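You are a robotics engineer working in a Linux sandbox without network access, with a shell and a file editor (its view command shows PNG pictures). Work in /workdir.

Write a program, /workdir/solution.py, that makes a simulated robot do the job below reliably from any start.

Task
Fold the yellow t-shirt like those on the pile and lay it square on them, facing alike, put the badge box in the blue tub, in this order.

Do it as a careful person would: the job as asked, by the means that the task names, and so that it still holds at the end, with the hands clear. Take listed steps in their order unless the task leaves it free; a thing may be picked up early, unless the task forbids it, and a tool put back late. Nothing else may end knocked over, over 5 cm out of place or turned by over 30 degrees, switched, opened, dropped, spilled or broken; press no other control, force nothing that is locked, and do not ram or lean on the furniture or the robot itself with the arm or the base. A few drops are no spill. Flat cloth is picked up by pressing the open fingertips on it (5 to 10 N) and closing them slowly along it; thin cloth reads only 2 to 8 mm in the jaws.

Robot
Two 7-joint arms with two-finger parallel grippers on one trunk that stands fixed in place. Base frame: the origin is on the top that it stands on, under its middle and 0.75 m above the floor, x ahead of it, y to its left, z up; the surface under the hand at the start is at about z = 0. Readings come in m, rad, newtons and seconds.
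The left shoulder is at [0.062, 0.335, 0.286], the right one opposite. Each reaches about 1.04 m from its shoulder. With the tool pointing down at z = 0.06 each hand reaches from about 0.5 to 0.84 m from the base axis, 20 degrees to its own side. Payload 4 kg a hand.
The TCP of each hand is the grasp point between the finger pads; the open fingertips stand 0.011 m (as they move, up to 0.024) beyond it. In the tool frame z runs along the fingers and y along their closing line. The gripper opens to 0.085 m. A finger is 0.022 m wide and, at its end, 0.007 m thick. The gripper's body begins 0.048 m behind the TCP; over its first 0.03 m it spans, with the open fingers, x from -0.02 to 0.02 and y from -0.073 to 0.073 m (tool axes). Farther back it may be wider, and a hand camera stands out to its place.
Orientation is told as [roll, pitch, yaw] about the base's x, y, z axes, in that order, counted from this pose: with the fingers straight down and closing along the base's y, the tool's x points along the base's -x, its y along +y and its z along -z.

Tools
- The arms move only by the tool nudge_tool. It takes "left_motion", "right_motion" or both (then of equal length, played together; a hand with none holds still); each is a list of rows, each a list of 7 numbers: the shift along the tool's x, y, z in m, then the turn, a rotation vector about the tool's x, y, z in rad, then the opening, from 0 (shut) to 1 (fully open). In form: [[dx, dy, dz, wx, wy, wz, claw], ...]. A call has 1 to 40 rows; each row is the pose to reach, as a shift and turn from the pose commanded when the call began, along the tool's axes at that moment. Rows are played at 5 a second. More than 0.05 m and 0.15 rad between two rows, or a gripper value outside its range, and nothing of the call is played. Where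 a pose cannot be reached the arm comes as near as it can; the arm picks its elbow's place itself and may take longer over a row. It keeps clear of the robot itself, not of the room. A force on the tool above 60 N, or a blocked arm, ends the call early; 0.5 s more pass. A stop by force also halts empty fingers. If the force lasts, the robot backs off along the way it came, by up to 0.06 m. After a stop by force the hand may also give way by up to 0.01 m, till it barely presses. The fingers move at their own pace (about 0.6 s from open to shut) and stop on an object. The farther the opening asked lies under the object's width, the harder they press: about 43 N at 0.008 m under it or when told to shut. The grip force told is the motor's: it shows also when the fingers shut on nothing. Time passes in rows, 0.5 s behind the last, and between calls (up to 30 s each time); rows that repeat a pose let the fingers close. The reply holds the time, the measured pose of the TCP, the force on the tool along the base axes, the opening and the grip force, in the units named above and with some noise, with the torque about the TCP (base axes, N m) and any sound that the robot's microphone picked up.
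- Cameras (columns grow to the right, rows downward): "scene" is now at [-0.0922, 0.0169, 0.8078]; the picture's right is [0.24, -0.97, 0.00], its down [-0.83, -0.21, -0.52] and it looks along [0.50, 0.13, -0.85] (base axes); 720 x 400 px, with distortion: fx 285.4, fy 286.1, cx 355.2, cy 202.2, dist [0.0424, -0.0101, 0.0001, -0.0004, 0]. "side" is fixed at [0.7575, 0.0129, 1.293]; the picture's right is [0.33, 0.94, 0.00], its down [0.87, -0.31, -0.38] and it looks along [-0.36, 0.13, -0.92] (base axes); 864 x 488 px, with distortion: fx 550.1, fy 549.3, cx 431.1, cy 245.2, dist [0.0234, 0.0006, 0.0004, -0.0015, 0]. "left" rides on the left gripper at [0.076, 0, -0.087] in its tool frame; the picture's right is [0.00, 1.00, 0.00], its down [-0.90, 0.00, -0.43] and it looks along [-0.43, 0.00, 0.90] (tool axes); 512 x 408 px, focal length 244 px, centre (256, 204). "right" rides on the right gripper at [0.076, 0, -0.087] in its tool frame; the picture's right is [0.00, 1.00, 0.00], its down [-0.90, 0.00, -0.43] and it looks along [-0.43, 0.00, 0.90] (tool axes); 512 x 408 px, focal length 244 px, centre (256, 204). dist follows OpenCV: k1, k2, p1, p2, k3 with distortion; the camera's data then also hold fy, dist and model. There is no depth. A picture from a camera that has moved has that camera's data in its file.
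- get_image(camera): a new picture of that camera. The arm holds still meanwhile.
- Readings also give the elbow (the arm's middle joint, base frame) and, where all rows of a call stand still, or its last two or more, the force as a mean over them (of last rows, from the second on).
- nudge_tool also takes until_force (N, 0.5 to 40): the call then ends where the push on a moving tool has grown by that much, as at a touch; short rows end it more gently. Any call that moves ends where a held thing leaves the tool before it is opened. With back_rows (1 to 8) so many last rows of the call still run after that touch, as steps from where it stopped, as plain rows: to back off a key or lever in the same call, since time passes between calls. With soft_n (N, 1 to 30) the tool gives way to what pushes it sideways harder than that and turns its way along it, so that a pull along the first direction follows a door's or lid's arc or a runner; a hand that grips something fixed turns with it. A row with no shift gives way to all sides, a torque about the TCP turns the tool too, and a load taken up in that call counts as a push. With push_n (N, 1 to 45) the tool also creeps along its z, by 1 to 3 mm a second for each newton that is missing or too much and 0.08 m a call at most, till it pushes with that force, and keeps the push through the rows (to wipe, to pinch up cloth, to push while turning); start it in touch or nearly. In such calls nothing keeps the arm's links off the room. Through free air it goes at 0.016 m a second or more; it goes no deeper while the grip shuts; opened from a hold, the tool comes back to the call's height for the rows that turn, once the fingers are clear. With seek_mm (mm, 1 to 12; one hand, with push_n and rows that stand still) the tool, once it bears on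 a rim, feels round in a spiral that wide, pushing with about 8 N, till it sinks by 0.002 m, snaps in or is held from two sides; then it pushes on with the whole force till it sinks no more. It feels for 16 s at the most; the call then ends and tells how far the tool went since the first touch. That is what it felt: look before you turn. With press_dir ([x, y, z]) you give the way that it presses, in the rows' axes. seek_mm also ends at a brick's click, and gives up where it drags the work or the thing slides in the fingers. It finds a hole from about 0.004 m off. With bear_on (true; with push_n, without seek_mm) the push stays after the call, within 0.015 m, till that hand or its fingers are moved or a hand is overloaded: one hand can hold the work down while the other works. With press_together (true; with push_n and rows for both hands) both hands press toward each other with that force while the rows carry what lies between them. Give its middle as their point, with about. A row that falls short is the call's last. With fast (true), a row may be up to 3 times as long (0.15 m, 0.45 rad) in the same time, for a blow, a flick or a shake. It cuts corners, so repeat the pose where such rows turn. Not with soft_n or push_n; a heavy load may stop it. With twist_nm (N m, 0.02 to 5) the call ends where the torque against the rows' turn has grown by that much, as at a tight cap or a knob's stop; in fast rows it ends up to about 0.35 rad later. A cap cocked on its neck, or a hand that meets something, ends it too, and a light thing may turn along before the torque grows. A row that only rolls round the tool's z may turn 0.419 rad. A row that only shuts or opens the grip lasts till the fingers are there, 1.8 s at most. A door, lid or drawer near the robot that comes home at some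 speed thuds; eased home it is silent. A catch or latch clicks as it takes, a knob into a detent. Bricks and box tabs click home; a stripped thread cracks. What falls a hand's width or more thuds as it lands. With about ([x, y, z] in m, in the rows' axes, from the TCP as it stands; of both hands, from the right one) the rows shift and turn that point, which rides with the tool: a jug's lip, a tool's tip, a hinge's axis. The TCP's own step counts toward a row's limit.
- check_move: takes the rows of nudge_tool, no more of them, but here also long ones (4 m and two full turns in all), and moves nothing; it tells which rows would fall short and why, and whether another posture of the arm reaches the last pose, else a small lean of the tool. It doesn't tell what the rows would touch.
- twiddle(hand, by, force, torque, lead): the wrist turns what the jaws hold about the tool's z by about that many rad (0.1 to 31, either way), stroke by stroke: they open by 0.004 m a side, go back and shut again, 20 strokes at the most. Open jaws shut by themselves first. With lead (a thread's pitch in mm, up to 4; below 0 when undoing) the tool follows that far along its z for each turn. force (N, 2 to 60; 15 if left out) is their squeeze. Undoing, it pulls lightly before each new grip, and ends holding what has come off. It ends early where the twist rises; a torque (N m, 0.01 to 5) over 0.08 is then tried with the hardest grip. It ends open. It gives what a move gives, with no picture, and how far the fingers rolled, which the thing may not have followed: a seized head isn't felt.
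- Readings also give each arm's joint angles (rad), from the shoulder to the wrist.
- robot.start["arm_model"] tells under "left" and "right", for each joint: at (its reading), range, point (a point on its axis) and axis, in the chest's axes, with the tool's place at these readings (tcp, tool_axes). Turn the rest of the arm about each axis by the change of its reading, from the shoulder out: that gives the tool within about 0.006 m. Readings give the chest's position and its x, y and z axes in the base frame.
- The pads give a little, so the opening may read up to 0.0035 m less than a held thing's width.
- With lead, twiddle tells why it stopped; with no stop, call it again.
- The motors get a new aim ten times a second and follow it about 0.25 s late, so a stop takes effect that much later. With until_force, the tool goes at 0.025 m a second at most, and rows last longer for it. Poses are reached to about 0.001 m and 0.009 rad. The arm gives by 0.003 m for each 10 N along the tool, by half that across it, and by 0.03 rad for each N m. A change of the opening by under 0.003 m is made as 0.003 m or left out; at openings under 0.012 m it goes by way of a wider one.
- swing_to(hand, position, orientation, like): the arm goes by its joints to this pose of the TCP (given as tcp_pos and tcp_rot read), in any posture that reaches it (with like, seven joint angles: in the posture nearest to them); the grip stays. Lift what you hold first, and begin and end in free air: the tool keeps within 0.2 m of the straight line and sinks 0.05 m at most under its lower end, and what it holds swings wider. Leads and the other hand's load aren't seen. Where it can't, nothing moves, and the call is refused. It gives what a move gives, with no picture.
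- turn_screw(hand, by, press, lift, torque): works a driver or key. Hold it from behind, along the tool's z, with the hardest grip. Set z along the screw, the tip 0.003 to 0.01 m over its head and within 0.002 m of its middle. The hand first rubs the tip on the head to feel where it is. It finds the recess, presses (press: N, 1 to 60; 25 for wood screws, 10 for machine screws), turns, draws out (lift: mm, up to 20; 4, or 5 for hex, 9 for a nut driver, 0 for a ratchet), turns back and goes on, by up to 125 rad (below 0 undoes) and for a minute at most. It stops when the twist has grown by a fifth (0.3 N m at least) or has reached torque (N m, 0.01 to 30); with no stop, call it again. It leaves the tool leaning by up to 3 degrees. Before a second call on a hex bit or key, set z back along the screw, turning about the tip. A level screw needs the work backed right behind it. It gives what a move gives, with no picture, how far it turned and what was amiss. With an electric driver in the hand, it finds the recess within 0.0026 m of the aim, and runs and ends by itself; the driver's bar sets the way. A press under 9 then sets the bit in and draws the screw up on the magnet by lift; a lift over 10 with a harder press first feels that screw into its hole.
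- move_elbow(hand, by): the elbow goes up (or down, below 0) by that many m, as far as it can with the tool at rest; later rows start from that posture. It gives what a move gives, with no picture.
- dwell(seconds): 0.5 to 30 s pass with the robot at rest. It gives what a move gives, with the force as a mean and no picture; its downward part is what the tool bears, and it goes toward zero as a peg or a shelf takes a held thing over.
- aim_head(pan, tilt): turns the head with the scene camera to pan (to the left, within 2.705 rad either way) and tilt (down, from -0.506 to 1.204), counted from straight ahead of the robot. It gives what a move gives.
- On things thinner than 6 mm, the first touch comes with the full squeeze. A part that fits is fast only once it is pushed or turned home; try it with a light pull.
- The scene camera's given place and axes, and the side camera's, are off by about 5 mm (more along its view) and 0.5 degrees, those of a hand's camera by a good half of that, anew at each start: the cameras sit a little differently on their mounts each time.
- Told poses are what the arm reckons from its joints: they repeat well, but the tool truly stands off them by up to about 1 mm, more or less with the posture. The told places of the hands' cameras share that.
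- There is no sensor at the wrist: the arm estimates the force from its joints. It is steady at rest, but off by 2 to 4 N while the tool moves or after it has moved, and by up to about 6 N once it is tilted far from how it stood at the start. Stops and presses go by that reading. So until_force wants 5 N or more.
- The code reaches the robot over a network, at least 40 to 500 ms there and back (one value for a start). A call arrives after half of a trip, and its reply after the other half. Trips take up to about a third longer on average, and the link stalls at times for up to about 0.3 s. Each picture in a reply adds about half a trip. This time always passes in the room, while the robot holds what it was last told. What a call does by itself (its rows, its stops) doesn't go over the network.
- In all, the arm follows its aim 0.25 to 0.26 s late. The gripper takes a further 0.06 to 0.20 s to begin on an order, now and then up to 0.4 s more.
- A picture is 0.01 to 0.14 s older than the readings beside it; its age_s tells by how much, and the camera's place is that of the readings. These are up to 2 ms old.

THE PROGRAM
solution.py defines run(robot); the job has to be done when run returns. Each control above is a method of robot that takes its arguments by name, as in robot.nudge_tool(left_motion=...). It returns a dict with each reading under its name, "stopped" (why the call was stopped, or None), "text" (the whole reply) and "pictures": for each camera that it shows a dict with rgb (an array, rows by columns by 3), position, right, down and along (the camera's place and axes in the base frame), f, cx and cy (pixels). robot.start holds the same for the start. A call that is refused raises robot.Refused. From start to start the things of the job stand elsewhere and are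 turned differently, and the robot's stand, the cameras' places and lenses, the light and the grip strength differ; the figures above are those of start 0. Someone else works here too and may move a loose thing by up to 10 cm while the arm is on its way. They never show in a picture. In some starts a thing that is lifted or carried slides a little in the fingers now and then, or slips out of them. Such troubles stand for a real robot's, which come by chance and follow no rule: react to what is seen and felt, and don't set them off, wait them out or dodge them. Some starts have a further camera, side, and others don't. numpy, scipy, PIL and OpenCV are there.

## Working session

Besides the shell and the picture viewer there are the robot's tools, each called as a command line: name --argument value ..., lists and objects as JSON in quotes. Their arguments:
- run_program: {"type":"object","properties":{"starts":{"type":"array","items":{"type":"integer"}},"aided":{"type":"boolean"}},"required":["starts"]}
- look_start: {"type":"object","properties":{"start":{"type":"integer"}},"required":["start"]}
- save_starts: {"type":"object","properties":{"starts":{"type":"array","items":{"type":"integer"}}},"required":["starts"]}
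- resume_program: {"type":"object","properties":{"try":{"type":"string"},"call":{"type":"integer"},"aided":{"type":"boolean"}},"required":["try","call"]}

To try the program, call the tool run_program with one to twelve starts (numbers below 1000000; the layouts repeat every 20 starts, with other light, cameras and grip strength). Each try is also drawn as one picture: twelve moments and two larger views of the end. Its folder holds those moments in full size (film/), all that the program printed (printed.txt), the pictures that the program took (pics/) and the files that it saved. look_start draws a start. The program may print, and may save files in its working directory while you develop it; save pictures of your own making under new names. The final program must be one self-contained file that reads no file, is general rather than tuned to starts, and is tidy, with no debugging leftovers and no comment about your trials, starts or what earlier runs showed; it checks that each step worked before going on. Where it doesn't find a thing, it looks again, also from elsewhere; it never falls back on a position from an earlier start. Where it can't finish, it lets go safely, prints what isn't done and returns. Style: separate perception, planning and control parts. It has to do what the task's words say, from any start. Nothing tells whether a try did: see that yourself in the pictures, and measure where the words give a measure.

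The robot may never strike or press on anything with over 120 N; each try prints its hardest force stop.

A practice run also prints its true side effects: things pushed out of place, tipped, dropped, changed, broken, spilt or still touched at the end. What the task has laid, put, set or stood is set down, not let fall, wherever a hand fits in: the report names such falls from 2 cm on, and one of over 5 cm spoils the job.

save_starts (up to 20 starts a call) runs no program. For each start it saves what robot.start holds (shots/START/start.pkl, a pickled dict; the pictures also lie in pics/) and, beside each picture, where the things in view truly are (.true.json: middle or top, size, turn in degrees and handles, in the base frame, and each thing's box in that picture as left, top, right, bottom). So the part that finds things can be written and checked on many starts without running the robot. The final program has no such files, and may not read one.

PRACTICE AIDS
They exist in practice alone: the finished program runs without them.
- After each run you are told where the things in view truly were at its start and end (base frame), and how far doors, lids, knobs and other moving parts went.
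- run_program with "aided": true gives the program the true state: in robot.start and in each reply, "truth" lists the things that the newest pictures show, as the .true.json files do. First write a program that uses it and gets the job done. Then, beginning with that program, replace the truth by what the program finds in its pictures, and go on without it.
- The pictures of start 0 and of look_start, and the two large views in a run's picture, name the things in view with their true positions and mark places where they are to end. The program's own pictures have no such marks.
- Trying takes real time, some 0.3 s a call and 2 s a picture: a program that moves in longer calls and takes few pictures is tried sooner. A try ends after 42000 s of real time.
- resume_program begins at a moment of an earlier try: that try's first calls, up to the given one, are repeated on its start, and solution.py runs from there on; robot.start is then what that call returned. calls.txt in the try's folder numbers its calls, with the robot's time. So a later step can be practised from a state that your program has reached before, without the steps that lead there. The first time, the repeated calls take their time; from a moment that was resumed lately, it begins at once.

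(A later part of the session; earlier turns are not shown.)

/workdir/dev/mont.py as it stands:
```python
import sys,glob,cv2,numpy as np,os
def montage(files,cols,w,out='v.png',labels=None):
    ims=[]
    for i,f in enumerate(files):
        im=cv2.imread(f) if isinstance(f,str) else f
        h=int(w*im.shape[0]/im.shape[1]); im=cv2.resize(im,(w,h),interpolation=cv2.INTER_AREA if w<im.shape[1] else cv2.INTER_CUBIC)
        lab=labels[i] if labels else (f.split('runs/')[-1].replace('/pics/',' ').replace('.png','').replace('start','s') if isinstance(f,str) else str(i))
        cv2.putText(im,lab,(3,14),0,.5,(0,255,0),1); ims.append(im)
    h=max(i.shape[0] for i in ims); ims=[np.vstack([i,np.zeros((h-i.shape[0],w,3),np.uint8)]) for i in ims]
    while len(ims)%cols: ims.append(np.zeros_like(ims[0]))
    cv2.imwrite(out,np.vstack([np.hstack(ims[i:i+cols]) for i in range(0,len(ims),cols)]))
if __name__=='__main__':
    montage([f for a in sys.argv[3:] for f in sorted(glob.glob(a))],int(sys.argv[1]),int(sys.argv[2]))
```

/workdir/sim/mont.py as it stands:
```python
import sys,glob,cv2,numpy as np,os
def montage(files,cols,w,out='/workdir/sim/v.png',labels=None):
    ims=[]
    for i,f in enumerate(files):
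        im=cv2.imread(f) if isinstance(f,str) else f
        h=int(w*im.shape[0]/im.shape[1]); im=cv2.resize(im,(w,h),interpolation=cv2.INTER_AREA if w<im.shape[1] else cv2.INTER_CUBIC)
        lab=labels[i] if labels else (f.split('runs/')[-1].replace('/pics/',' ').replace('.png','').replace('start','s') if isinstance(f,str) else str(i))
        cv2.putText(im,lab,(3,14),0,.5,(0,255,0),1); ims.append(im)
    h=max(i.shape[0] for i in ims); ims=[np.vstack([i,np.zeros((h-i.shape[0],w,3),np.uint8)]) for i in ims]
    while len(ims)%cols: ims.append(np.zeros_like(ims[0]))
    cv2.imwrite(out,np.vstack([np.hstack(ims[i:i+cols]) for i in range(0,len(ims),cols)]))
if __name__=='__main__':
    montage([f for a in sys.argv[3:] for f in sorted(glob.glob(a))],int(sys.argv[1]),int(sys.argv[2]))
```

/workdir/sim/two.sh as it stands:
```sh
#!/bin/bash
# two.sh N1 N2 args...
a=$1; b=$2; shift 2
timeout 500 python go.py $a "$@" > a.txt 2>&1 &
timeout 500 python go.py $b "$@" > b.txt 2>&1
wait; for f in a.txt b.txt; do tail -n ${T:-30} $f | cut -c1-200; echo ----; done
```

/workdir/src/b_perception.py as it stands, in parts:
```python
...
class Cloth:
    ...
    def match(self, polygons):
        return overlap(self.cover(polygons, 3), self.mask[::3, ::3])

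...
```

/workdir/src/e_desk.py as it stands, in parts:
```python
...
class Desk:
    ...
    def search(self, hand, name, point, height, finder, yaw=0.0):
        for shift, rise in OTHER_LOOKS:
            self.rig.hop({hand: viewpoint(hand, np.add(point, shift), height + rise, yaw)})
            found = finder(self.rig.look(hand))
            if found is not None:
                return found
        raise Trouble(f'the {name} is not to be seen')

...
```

View /workdir/sim/v.png

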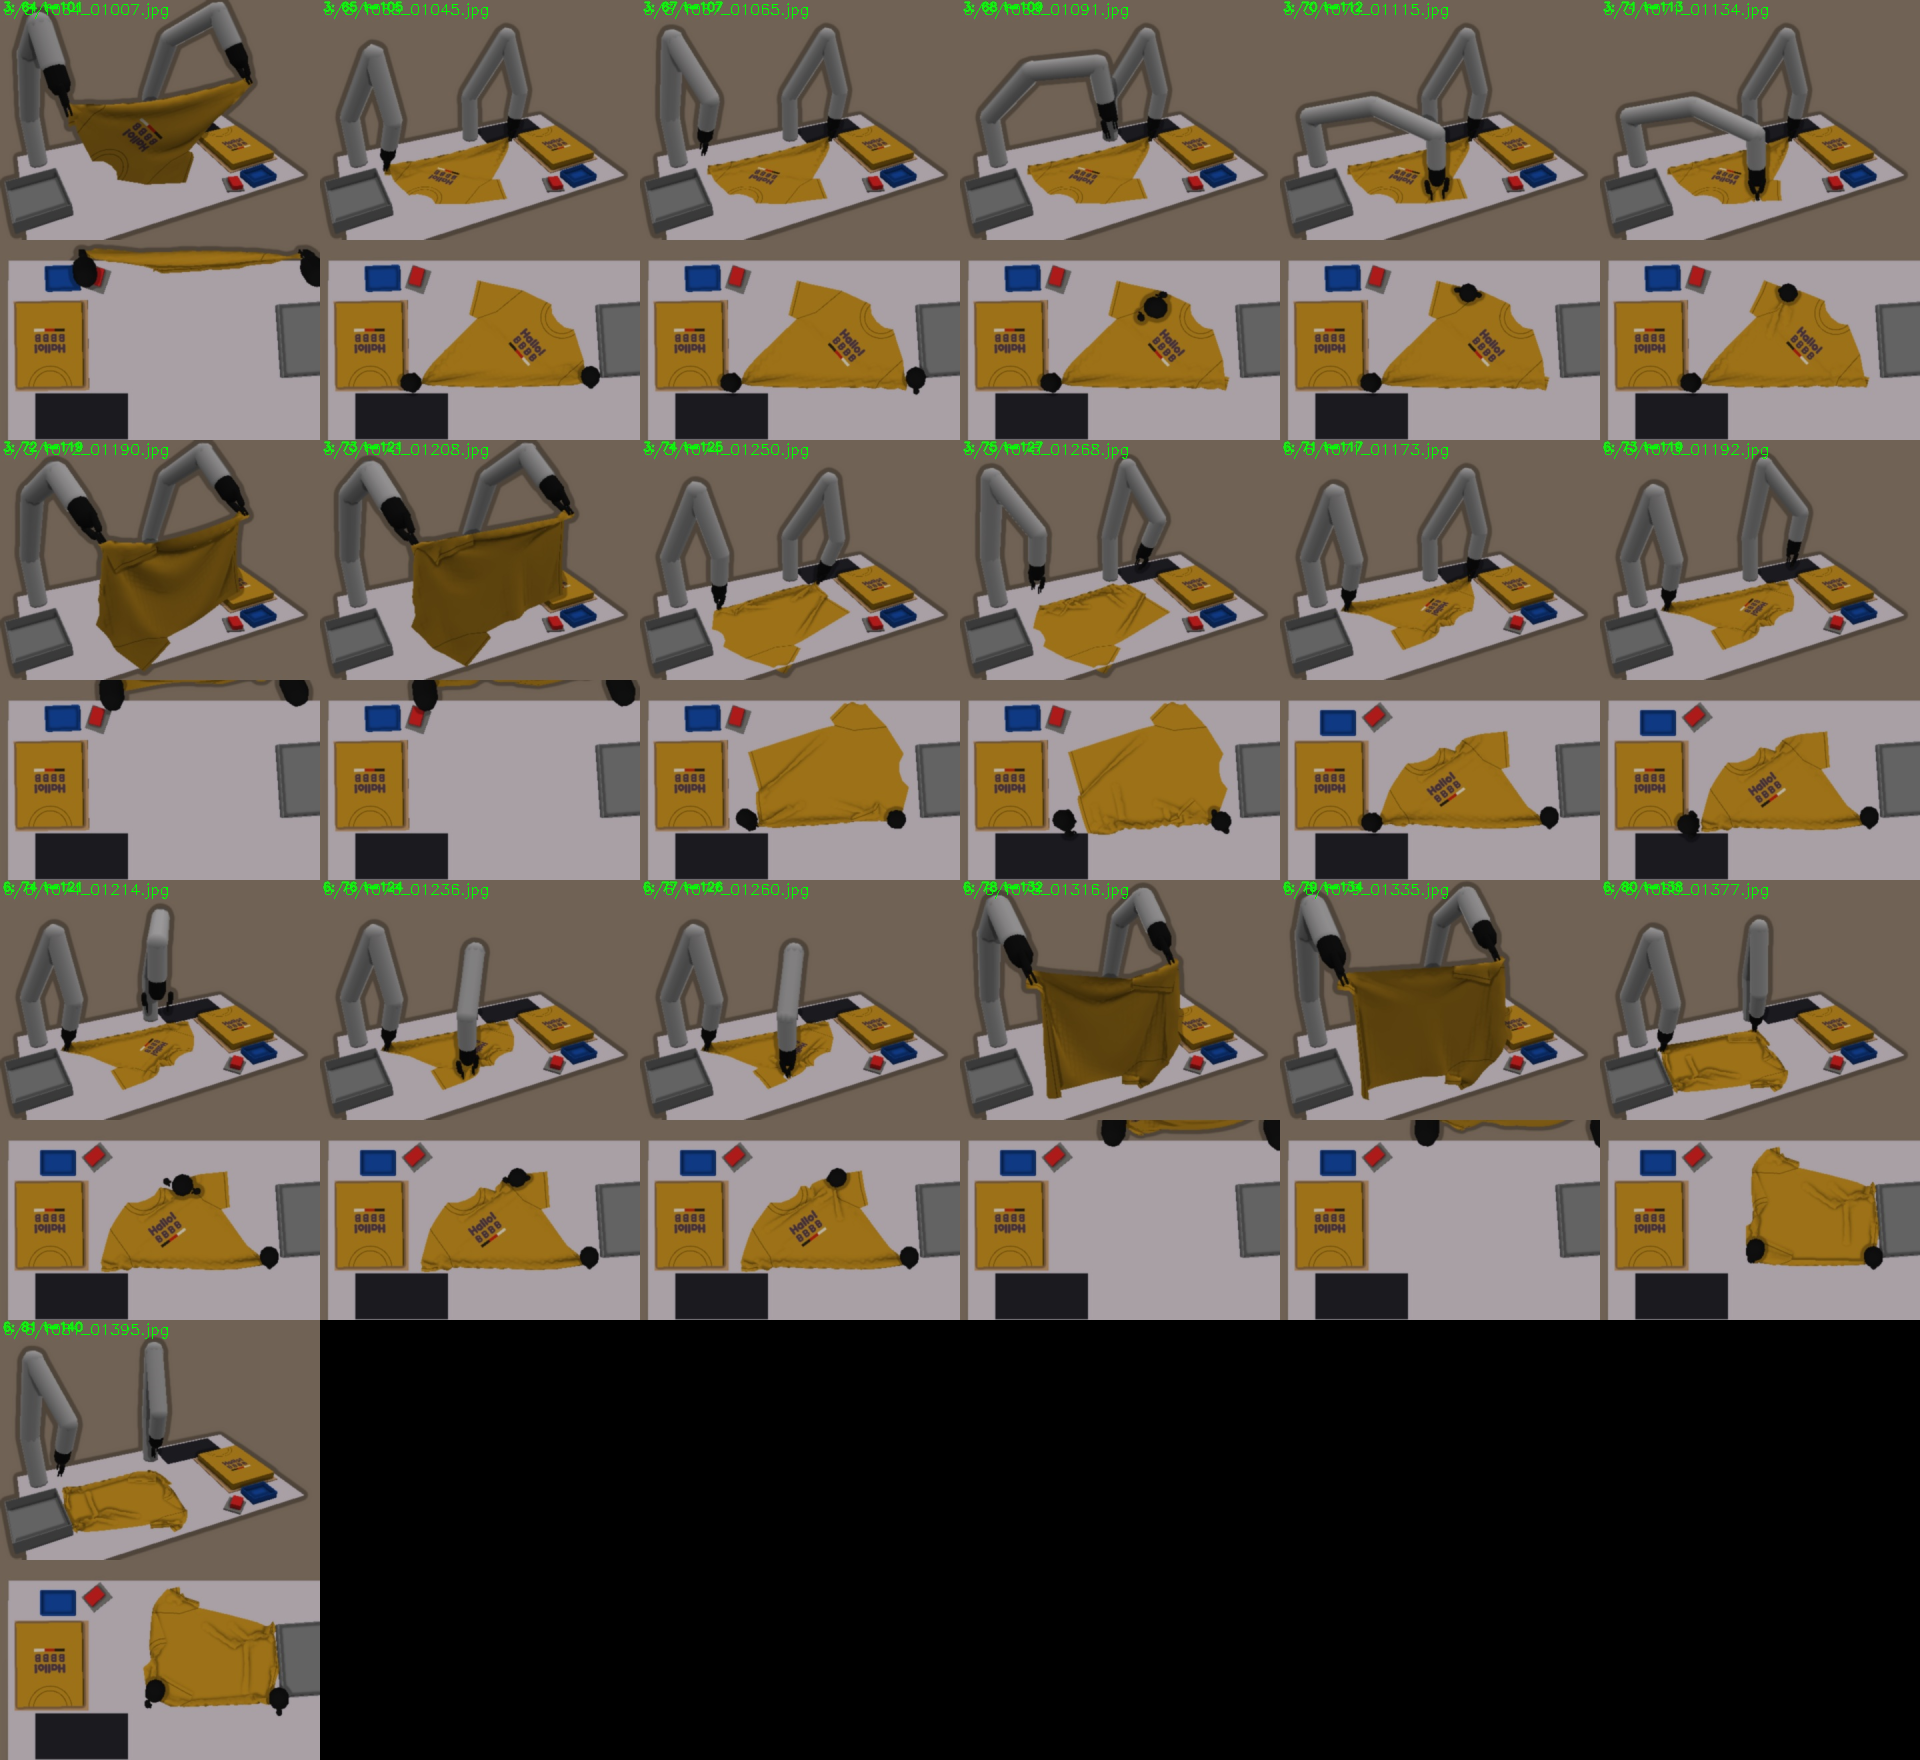

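```bash
cd /workdir/sim; T=24 ./two.sh 3 6
```

```text
[114] t=189/122 next_step False {}
[118] t=191/122 assess (open,P([ 0.426 -0.172] 5))
[120] t=196/125 pinch None {'left': [0.19, 0.61], 'right': [0.24, 0.11]}
[120] t=196/125 take_far_side (,left) {'left': [0.19, 0.61], 'right': [0.24, 0.11]}
[124] t=209/137 spread None {}
[124] t=209/137 next_step False {}
[128] t=211/137 assess (heap,None)
[132] t=218/140 pinch None {'right': [-0.02, 0.26]}
[132] t=218/140 pick_up right {'right': [-0.02, 0.26]}
[139] t=225/148 find_tip [ 0.628 -0.023  0.42 ] {'right': [-0.02, 0.25]}
[140] t=228/150 take_tip None {'left': [0.21, 0.64], 'right': [-0.02, 0.25]}
[142] t=235/157 hand_over None {'left': [0.21, 0.64]}
[146] t=236/158 find_tip [0.632 0.068 0.252] {'left': [0.21, 0.64]}
[147] t=239/161 take_tip None {'left': [0.21, 0.64], 'right': [-0.28, 0.13]}
[148] t=243/165 take_corners None {'left': [0.21, 0.64], 'right': [-0.28, 0.13]}
[150] t=247/169 find_doubled_shirt (0.554,left,P([ 0.406 -0.159] 34),1,33.813)
[150] t=247 take_side TROUBLE the shirt is not held by a hem corner and the sleeve across
[150] t=247 next_step TROUBLE the shirt is not held by a hem corner and the sleeve across
Trying again: the shirt is not held by a hem corner and the sleeve across.
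left q [-0.9 -0.2 -0.2  0.6 -2.2  0.4 -1.7] [0.3 1.1 0.8 2.4 0.1 1.9 0.8] steps [(0.4, 43, 6), (0.33, 129, 4), (0.32, 80, 4), (0.31, 113, 3)]
right q [-0.4 -0.2 -0.3  0.4 -2.3  0.4 -2.2] [0.8 1.3 0.3 2.4 0.2 1.8 1.2] steps [(0.57, 64, 4), (0.54, 103, 4), (0.48, 148, 4), (0.32, 149, 3)]
RESULT x -0.201 0.13 y -0.952 -0.182 size [0.332 0.77 ] neck [-0.107 -0.848] top 0.067
{'basket': [0.0, -0.275, 0.0], 'board': [0.0, 0.0, 0.0], 'pile': [0.0, 0.0, 0.0], 'box': [0.049, 0.07, 0.0], 'tub': [0.0, 0.0, 0.0], 'tray': [0.037, 0.067, 0.0]}
wall 84 sim 247 awake 169
----
[209] t=357/251 take_corners None {'left': [0.2, 0.66], 'right': [-0.34, 0.17]}
[211] t=361/255 find_doubled_shirt (0.933,left,P([ 0.561 -0.079] 47),1,46.844)
[216] t=370/264 pinch None {'left': [0.2, 0.66], 'right': [0.23, 0.1]}
[216] t=370/264 take_side (,left) {'left': [0.2, 0.66], 'right': [0.23, 0.1]}
[220] t=384/277 spread None {}
[220] t=384/277 next_step False {}
[224] t=386/279 assess (heap,None)
[228] t=393/282 pinch None {'right': [-0.02, 0.25]}
[228] t=393/282 pick_up right {'right': [-0.02, 0.25]}
[237] t=401/290 find_tip [ 0.576 -0.093  0.442] {'right': [-0.02, 0.26]}
[238] t=404/293 take_tip None {'left': [0.02, 0.66], 'right': [-0.02, 0.26]}
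[240] t=411/300 hand_over None {'left': [0.02, 0.66]}
[244] t=412/301 find_tip [0.593 0.099 0.253] {'left': [0.17, 0.66]}
[245] t=415/304 take_tip None {'left': [0.17, 0.66], 'right': [-0.25, 0.1]}
[246] t=419/308 take_corners None {'left': [0.17, 0.66], 'right': [-0.25, 0.1]}
[248] t=423/312 find_doubled_shirt (0.698,left,P([ 0.374 -0.168] 31),1,31.349)
[248] t=423 take_side TROUBLE the shirt is not held by a hem corner and the sleeve across
[248] t=423 next_step TROUBLE the shirt is not held by a hem corner and the sleeve across
Trying again: the shirt is not held by a hem corner and the sleeve across.
left q [-0.9 -0.2 -0.4  0.6 -2.2  0.4 -1.7] [0.3 1.1 0.9 2.4 0.2 1.9 1.1] steps [(0.44, 53, 5), (0.35, 86, 4), (0.33, 188, 4), (0.33, 131, 4)]
right q [-0.5 -0.2 -0.3  0.4 -2.3  0.4 -2.6] [0.9 1.3 0.4 2.4 0.3 1.8 1.2] steps [(0.55, 70, 4), (0.54, 246, 4), (0.53, 209, 4), (0.48, 152, 4)]
RESULT x -0.2 0.119 y -0.956 -0.2 size [0.32  0.755] neck [-0.149 -0.877] top 0.068
{'basket': [0.0, -0.266, 0.0], 'board': [0.0, 0.0, 0.0], 'pile': [0.0, 0.0, 0.0], 'box': [0.083, 0.091, 0.0], 'tub': [0.0, 0.0, 0.0], 'tray': [0.081, 0.082, 0.0]}
wall 151 sim 423 awake 312
----
```

```bash
cd /workdir/sim; grep -E "assess|doubled|spread|!!" a.txt b.txt | cut -c1-150; cat > tops.py <<'E'
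"""montage of frames at which given trace lines were printed"""
import sys,glob,re,cv2,mont
ims=[];labs=[]
key=sys.argv[1]; cols=int(sys.argv[2]); w=int(sys.argv[3])
for a in sys.argv[4:]:
    log,d=a.split(':')
    for l in open(log):
        m=re.match(r'\[(\d+)\]',l)
        if m and re.search(key,l):
            fs=[f for f in sorted(glob.glob(f'o/{d}/f*.jpg')) if int(f.split('/f')[-1][:3])<=int(m[1])]
            im=cv2.imread(fs[-1]); ims.append(im[360:]); labs.append(d+' '+l[:60].strip())
mont.montage(ims,cols,w,labels=labs)
E
python tops.py "assess|doubled" 4 480 a.txt:3 b.txt:6
```

```text
a.txt:!! [36] t=57.6 hand touches basket 13
a.txt:[42] t=67/10 assess (heap,None)
a.txt:[66] t=105/44 find_doubled_shirt (0.894,left,P([ 0.484 -0.102] 42),1,41.680)
a.txt:[75] t=127/66 spread None {}
a.txt:[79] t=129/66 assess (heap,None)
a.txt:[105] t=167/99 find_doubled_shirt (0.883,left,P([ 0.483 -0.117] 41),1,40.843)
a.txt:[114] t=189/122 spread None {}
a.txt:[118] t=191/122 assess (open,P([ 0.426 -0.172] 5))
a.txt:[124] t=209/137 spread None {}
a.txt:[128] t=211/137 assess (heap,None)
a.txt:[150] t=247/169 find_doubled_shirt (0.554,left,P([ 0.406 -0.159] 34),1,33.813)
b.txt:!! [27] t=41.0 hand touches box 3
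b.txt:!! [37] t=57.0 hand touches box 3
b.txt:!! [46] t=72.4 hand touches basket 14
b.txt:[52] t=82/11 assess (heap,None)
b.txt:[72] t=118/43 find_doubled_shirt (0.835,right,P([0.391 0.452] 147),-1,33.182)
b.txt:[81] t=140/65 spread None {}
b.txt:[85] t=142/65 assess (heap,None)
b.txt:[107] t=178/97 find_doubled_shirt (0.902,left,P([ 0.599 -0.068] 50),1,50.490)
b.txt:[116] t=200/119 spread None {}
b.txt:[120] t=203/119 assess (open,P([ 0.469 -0.218] 5))
b.txt:[126] t=221/135 spread None {}
b.txt:[130] t=223/135 assess (heap,None)
b.txt:[154] t=260/167 find_doubled_shirt (0.945,left,P([ 0.54  -0.092] 46),1,45.966)
b.txt:[163] t=282/189 spread None {}
b.txt:[167] t=284/189 assess (open,P([ 0.46  -0.217] 4))
b.txt:[173] t=302/205 spread None {}
b.txt:[177] t=304/205 assess (open,P([ 0.477 -0.224] 6))
b.txt:[183] t=322/221 spread None {}
b.txt:[187] t=325/222 assess (heap,None)
b.txt:[211] t=361/255 find_doubled_shirt (0.933,left,P([ 0.561 -0.079] 47),1,46.844)
b.txt:[220] t=384/277 spread None {}
b.txt:[224] t=386/279 assess (heap,None)
b.txt:[248] t=423/312 find_doubled_shirt (0.698,left,P([ 0.374 -0.168] 31),1,31.349)
```

View /workdir/sim/v.png

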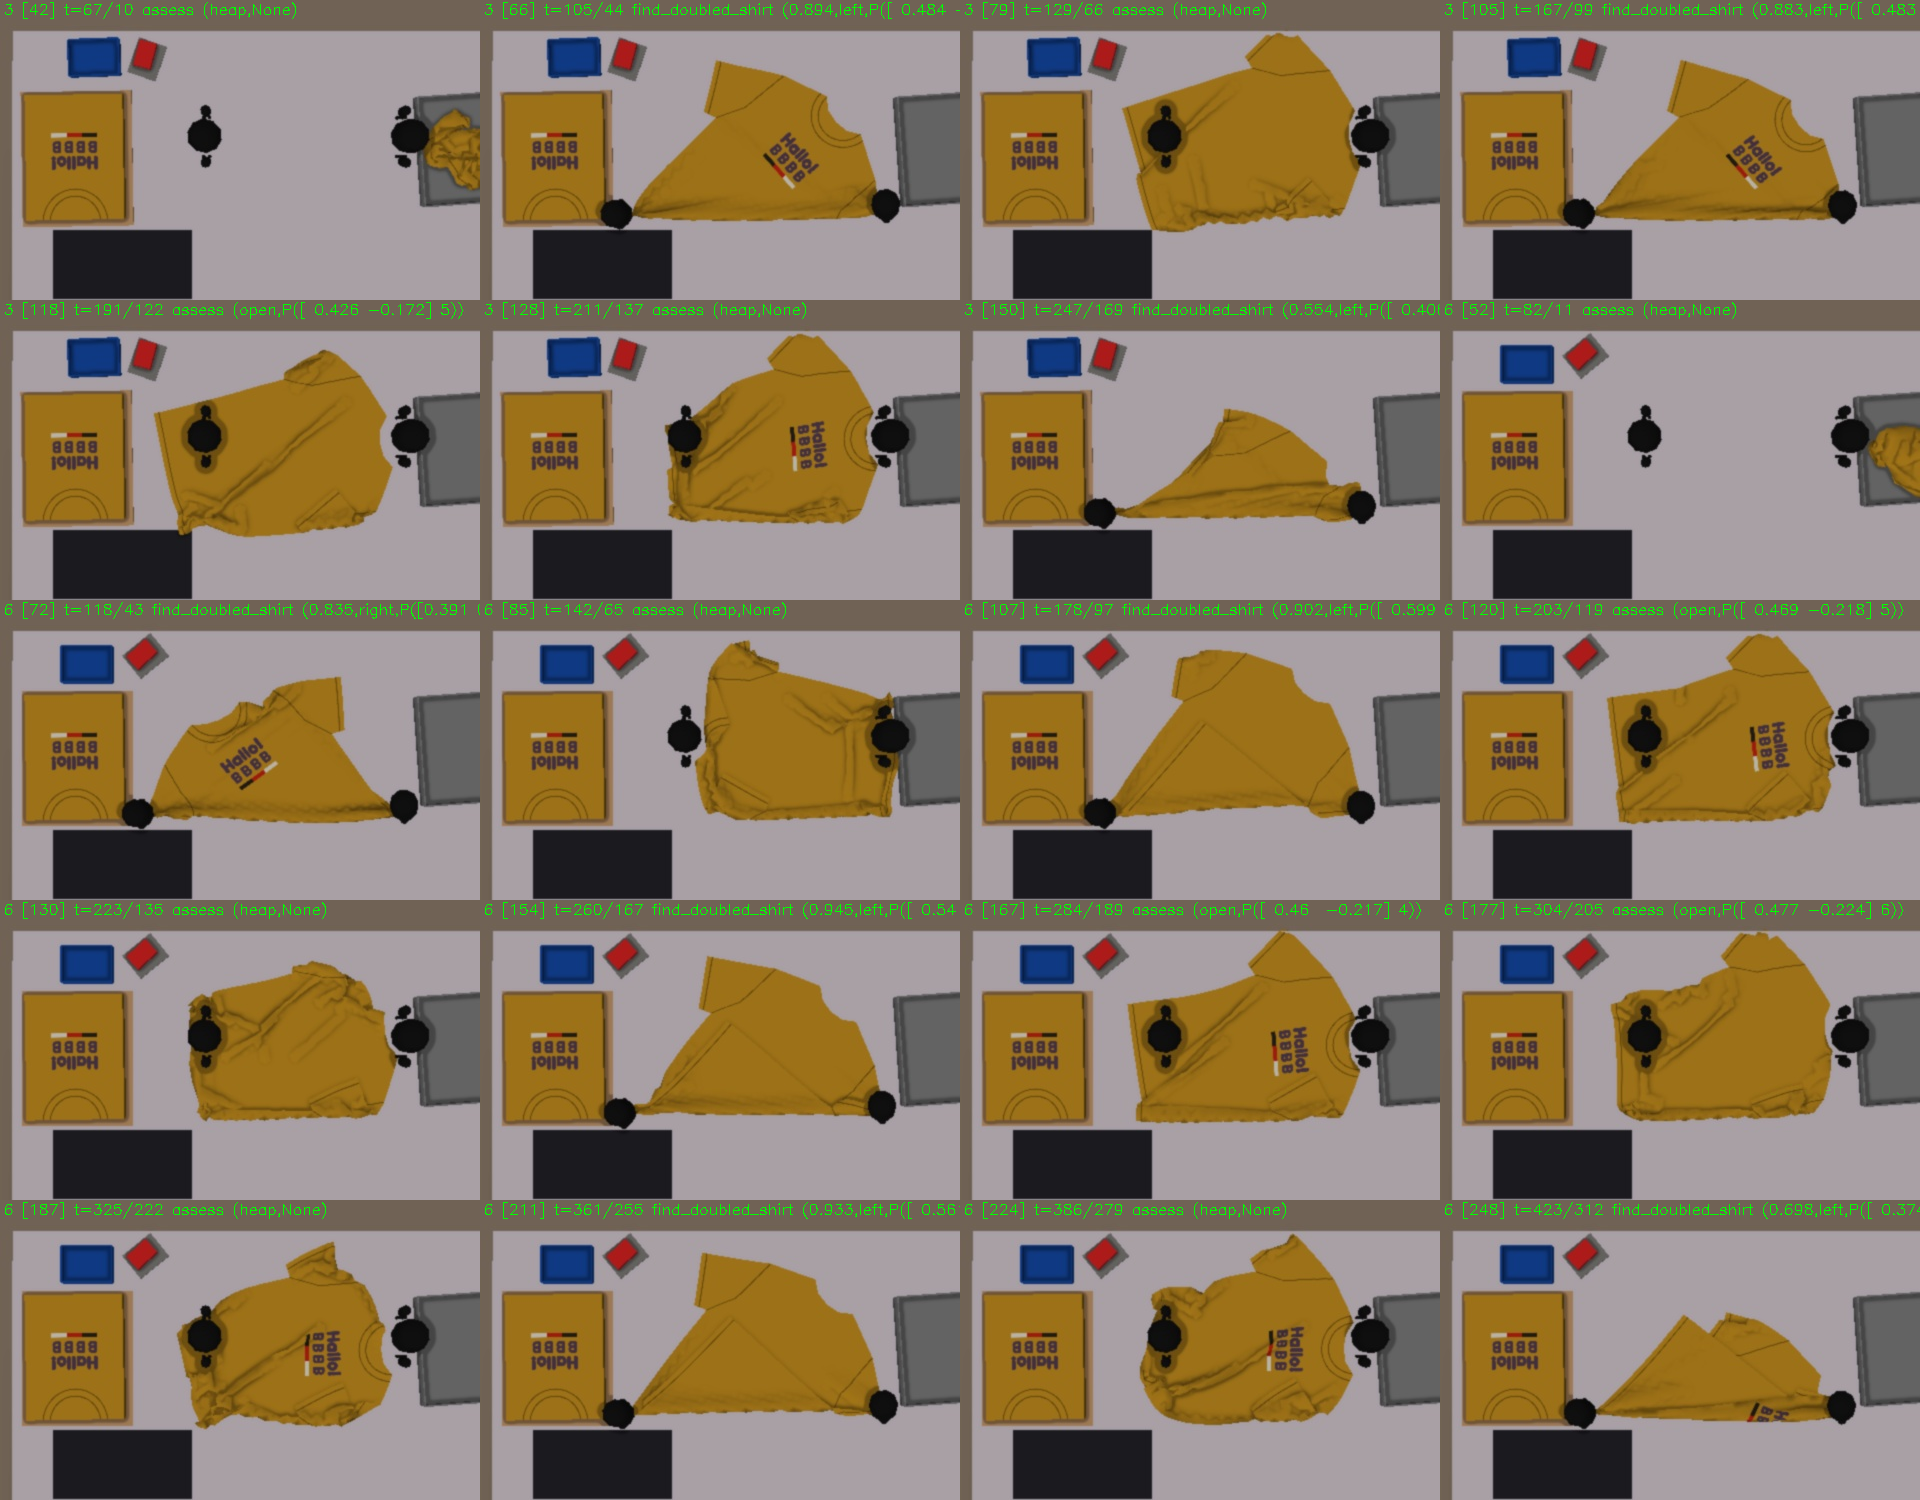

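```bash
cd /workdir/sim; python mont.py 4 480 '../runs/004_start[0-9]/pics/05[3-4]_side.png' '../runs/004_start[1-3]/pics/03[3-4]_side.png' '../runs/004_start[1-4]/pics/04[5-6]_scene.png'; cat ../runs/004_start1/printed.txt | cut -c1-200 | head -40; cat x4.py x5.py
```

```text
LANE 1 Thu Dec 31 18:06:59 2026
[1] swing_to  t=7.4 dt=7.4 real=27 clock=18:07:26 stop=None
     right [0.4041, -0.0967, 0.2998] err [0. 0. 0.] F [-0.1, -0.1, -0.5] w 0.0851 q [ 0.59  0.27 -0.01  1.57  0.    1.3  -0.  ]
[2] swing_to  t=15.3 dt=7.9 real=29 clock=18:07:54 stop=None
     left [0.4501, 0.2997, 0.3497] err [0. 0. 0.] F [0.1, -1.3, 0.6] w 0.0851 q [0.08 0.19 0.01 1.51 0.   1.44 0.  ]
[3] nudge_tool  t=17.2 dt=1.9 real=8 clock=18:08:02 stop=None
     rows 5 fast True
     left [0.4488, 0.3003, 0.0353] err [-0.001  0.     0.   ] F [0.6, -1.8, -1.1] w 0.0725 q [ 0.08  0.63  0.    2.04 -0.    0.47  0.01]
[4] nudge_tool  t=19.8 dt=2.6 real=9 clock=18:08:12 stop=stopped in row 9 (left hand): the force on the tool changed by as much as was asked; the commanded pose now lies on the row's line, as far alon
     rows 12 fast False
     left [0.4491, 0.3001, 0.0157] err [-0.001  0.     0.016] F [0.3, -1.8, 1.6] w 0.0725 q [ 0.08  0.68  0.    2.05 -0.    0.42  0.01]
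     TEXT ["left joints allow a turn about the tool's z of: [4.189, -4.189]", "stopped in row 9 (left hand): the force on the tool changed by as much as was asked; the commanded pose now lies on the r
[5] dwell  t=21.0 dt=1.2 real=5 clock=18:08:17 stop=None
t: 21.0
left_tcp_pos: [0.4491, 0.3001, 0.0157]
left_tcp_rot: [0.0, -0.002, 3.065]
left_force: [0.4, -1.6, 1.2]
left_mean force: [0.46, -1.71, 1.25]
left_wrist_torque: [0.36, 0.03, 0.02]
left_width: 0.0725
left_grip_force: 0.2
left_joint angles: [0.075, 0.681, 0.003, 2.049, -0.005, 0.414, 0.009]
left_elbow: [0.3241, 0.315, 0.6129]
right_tcp_pos: [0.4041, -0.0967, 0.2998]
right_tcp_rot: [0.001, 0.003, -2.547]
right_force: [-0.2, -0.2, -0.5]
right_mean force: [-0.16, -0.13, -0.5]
right_wrist_torque: [-0.05, 0.1, -0.09]
right_width: 0.0851
right_grip_force: 0.0
right_joint angles: [0.586, 0.269, -0.012, 1.567, 0.005, 1.304, -0.003]
right_elbow: [0.156, -0.2731, 0.6919]
chest position: [0.0001, 0.0, 0.286]
chest axes: [[1.0, 0.0, 0.0], [0.0, 1.0, 0.0], [0.0, 0.0, 1.0]]
head pan, tilt: [0.206, 0.96]
[6] nudge_tool  t=22.7 dt=1.7 real=7 clock=18:08:24 stop=None
     rows 2 fast False
     left [0.4497, 0.2997, 0.0347] err [-0. -0. -0.] F [-0.7, -2.3, 0.5] w 0.0425 q [ 0.08  0.64  0.    2.04 -0.    0.47  0.01]
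[7] nudge_tool  t=24.8 dt=2.1 real=8 clock=18:08:32 stop=stopped in row 7 (left hand): the force on the tool changed by as much as was asked; the commanded pose now lies on the row's line, as far alon
     rows 12 fast False
from lab import *
def vtop(u): return np.interp(u,[.074,.201,.367],[0,.055,.174])
def go(lb,su,up):
    ims=[]; r,g=fresh(0,lb=lb); r.th['basket'].c[:2]=.4,-.8; r.idle(.1)
    # flat, collar away from the robot
    s=1 if up else -1; C.POS[:,0]=.70-C.UV[:,1]; C.POS[:,1]=.05-s*C.UV[:,0]; C.POS[:,2]=.001; C.POS[:,0]=np.maximum(C.POS[:,0],.24-C.POS[:,0]); C.POS[C.UV[:,1]>.58,2]=.005; C.DV[:]=0; r.quiet=0
    v=vtop(su)+.012
    pinch(g,{h:((.70-v,.05+SIDE[h]*su),0) for h in HANDS},gap=.04)
    W=lambda x,z,az=None:{h:pose(h,(x,.05+SIDE[h]*(su+.002),z),azimuth=az and -az*SIDE[h]) for h in HANDS}
    d=1 if up else -1; xf=.24 if up else .6; w=.375-v-.035
    g.move(W(.55,.2),{**W(.45,.66),'ease':True}); g.move({**W(xf+d*.3,.675-v-.01),'ease':True},speed=.2); g.wait(1); ims.append(look(r,(-2,0,.4),(.5,.05,.4),.95,t=f'{lb} {su} {up}'))
    g.move(W(xf-d*.01,w),speed=.2)
    g.move(W(xf+d*.17,w-.15),W(xf+d*(w+.01),.02),W(xf+d*(w+.02),.008),speed=.2)
    g.move({h:g.shifted(h,gap=.04) for h in HANDS},{h:g.shifted(h,(0,0,.1),.04) for h in HANDS}); ims.append(top(r,(.42,.05),.8))
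    print(lb,su,up,'hem',[round(float(d*(r.point(u,.675)-r.point(u,.1))[0]),3) for u in(-.143,0,.143)]); r.save(f'/tmp/half{lb}_{su}_{up}.pkl')
    return ims
par(go,[(lb,su,up) for lb in(.01,.018) for su in(.15,.2,.24) for up in(1,0)],6,330)
from lab import *
def vtop(u): return np.interp(u,[.074,.201,.367],[0,.055,.174])
def release(g): g.move({h:g.shifted(h,gap=.04) for h in HANDS},{h:g.shifted(h,(0,0,.1),.04) for h in HANDS})
def G(lb,lift):
    ims=[]; r,g=fresh(0,lb=lb); xc,y0=.42,-.22; flat(r,xc,y0,True)
    X={'right':xc-.215,'left':xc+.215}; yf=y0+.375
    g.move({h:pose(h,(X[h],yf,.15),.05) for h in HANDS})
    az=pinch(g,{h:((X[h],yf),90) for h in HANDS},gap=.04)
    W=lambda y,z:{h:pose(h,(X[h],y,z)) for h in HANDS}
    g.move(W(yf-.03,.15),{**W(yf-.1,lift),'ease':True},speed=.2); g.wait(1); ims.append(look(r,(0.3,-2,.4),(xc,yf-.1,.2),.8,t=f'G {lb} {lift}'))
    g.move(W(yf-.1+.03,.27),W(yf-.1+.30,.02),W(yf-.1+.31,.008),speed=.2); release(g); ims.append(top(r,(xc,.15),.85))
    print('G',lb,lift,[round(float((r.point(u,.675)-r.point(u,.075))[1]),3) for u in(-.143,0,.143)]); r.save(f'/tmp/G{lb}_{lift}.pkl')
    return ims
def H7(lb,su,lift):
    ims=[]; r,g=fresh(0,lb=lb); xc,y0=.42,-.22; flat(r,xc,y0,False); v=vtop(su)+.015
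    X={'right':xc-su,'left':xc+su}; ys=y0+v; ye=y0+.75-v
    g.move({h:pose(h,(X[h],ys,.15),.05) for h in HANDS})
    az=pinch(g,{h:((X[h],ys),0) for h in HANDS},gap=.04)
    W=lambda y,z:{h:pose(h,(X[h],y,z)) for h in HANDS}
    g.move(W(ys+.04,lift*.5),W(ys+.15,lift),W(ys+.35,lift),speed=.2); ims.append(look(r,(1,-2,1),(xc,ys+.25,.1),.8,t=f'H7 {lb} {su} {lift}'))
    g.move(W(ye-.15,lift),W(ye-.02,.03),W(ye-.01,.008),speed=.2); release(g); ims.append(top(r,(xc,.3),.85))
    r.save(f'/tmp/H{lb}_{su}_{lift}.pkl'); return ims
def go(k,*a): return {'G':G,'H':H7}[k](*a)
par(go,[('G',lb,l) for lb in(.009,.014,.02) for l in(.31,)]+[('H',lb,su,l) for lb in(.009,.014,.02) for su,l in((.11,.08),(.143,.08),(.143,.16))],6,330)
```

View /workdir/sim/v.png

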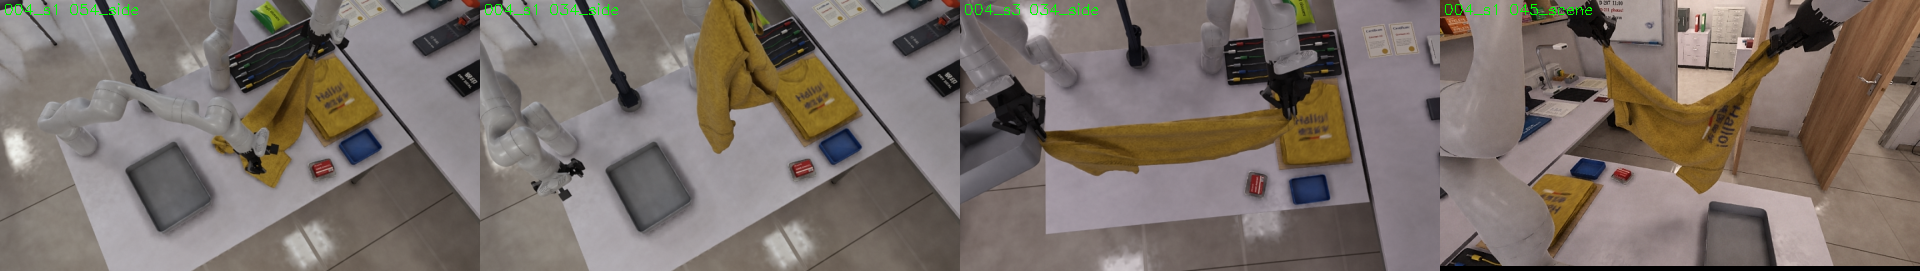

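```bash
cd /workdir/sim; for i in 0 1 2 3 4 5 6 7 8 9 10 11; do echo $i $(ls ../runs/004_start$i/pics/*.png | sed 's/.*\///;s/.png//' | tail -n +5); done; python mont.py 4 480 '../runs/004_start[0-5]/film/0[5-9]*' '../runs/004_start[0-2]/film/1*'
```

```text
0 022_left 023_right 027_scene 028_side 030_left 032_side 037_scene 038_side 040_right 042_side 049_scene 050_side 052_side 055_scene 057_right 058_side
1 018_left 019_right 023_scene 024_side 026_left 027_side 033_scene 034_side 037_right 038_side 045_scene 046_side 048_side 051_scene 053_right 054_side
2 006_left 007_right 011_scene 012_side 014_left 015_side 022_scene 023_side 026_right 027_side 034_scene 035_side 037_side 040_scene 042_left 044_side
3 006_left 007_right 011_scene 012_side 015_left 016_side 021_scene 022_side 024_right 026_side 033_scene 034_side 036_side 039_scene 041_right 042_side
4 006_left 007_right 011_scene 012_side 014_left 015_side 021_scene 022_side 024_right
5 006_left 007_right 011_scene 012_side 014_left 015_side 021_scene 022_side 024_right 025_side 032_scene 033_side 035_side 037_scene 039_right 040_side 048_scene 049_side 051_scene 052_side
6 006_left 007_right 011_scene 012_side 014_left 015_side 021_scene 022_side 024_right 025_side 033_scene 034_side 036_side 039_scene 041_right 042_side
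7 006_left 007_right 011_scene 012_side 014_left 016_side 021_scene 022_side 024_right 026_side 033_scene 034_side 036_side 039_scene 041_right 042_side 049_scene 050_side
8 006_left 007_right 011_scene 012_side 014_left 015_side 021_scene 022_side
9 006_left 007_right 011_scene 012_side 014_left 015_side 021_scene 022_side 024_right 025_side 033_scene 034_side 036_side 039_scene 041_right 042_side 050_scene 051_side
10 006_left 007_right 011_scene 012_side 014_left 016_side 021_scene 022_side 025_right 026_side 033_scene 034_side 036_side 039_scene 042_right 043_side
11 006_left 007_right 011_scene 012_side 014_left 015_side 021_scene 022_side 024_right 025_side 032_scene 033_side 035_side 037_scene 039_left 040_side 047_scene 048_side 050_scene 051_side
```

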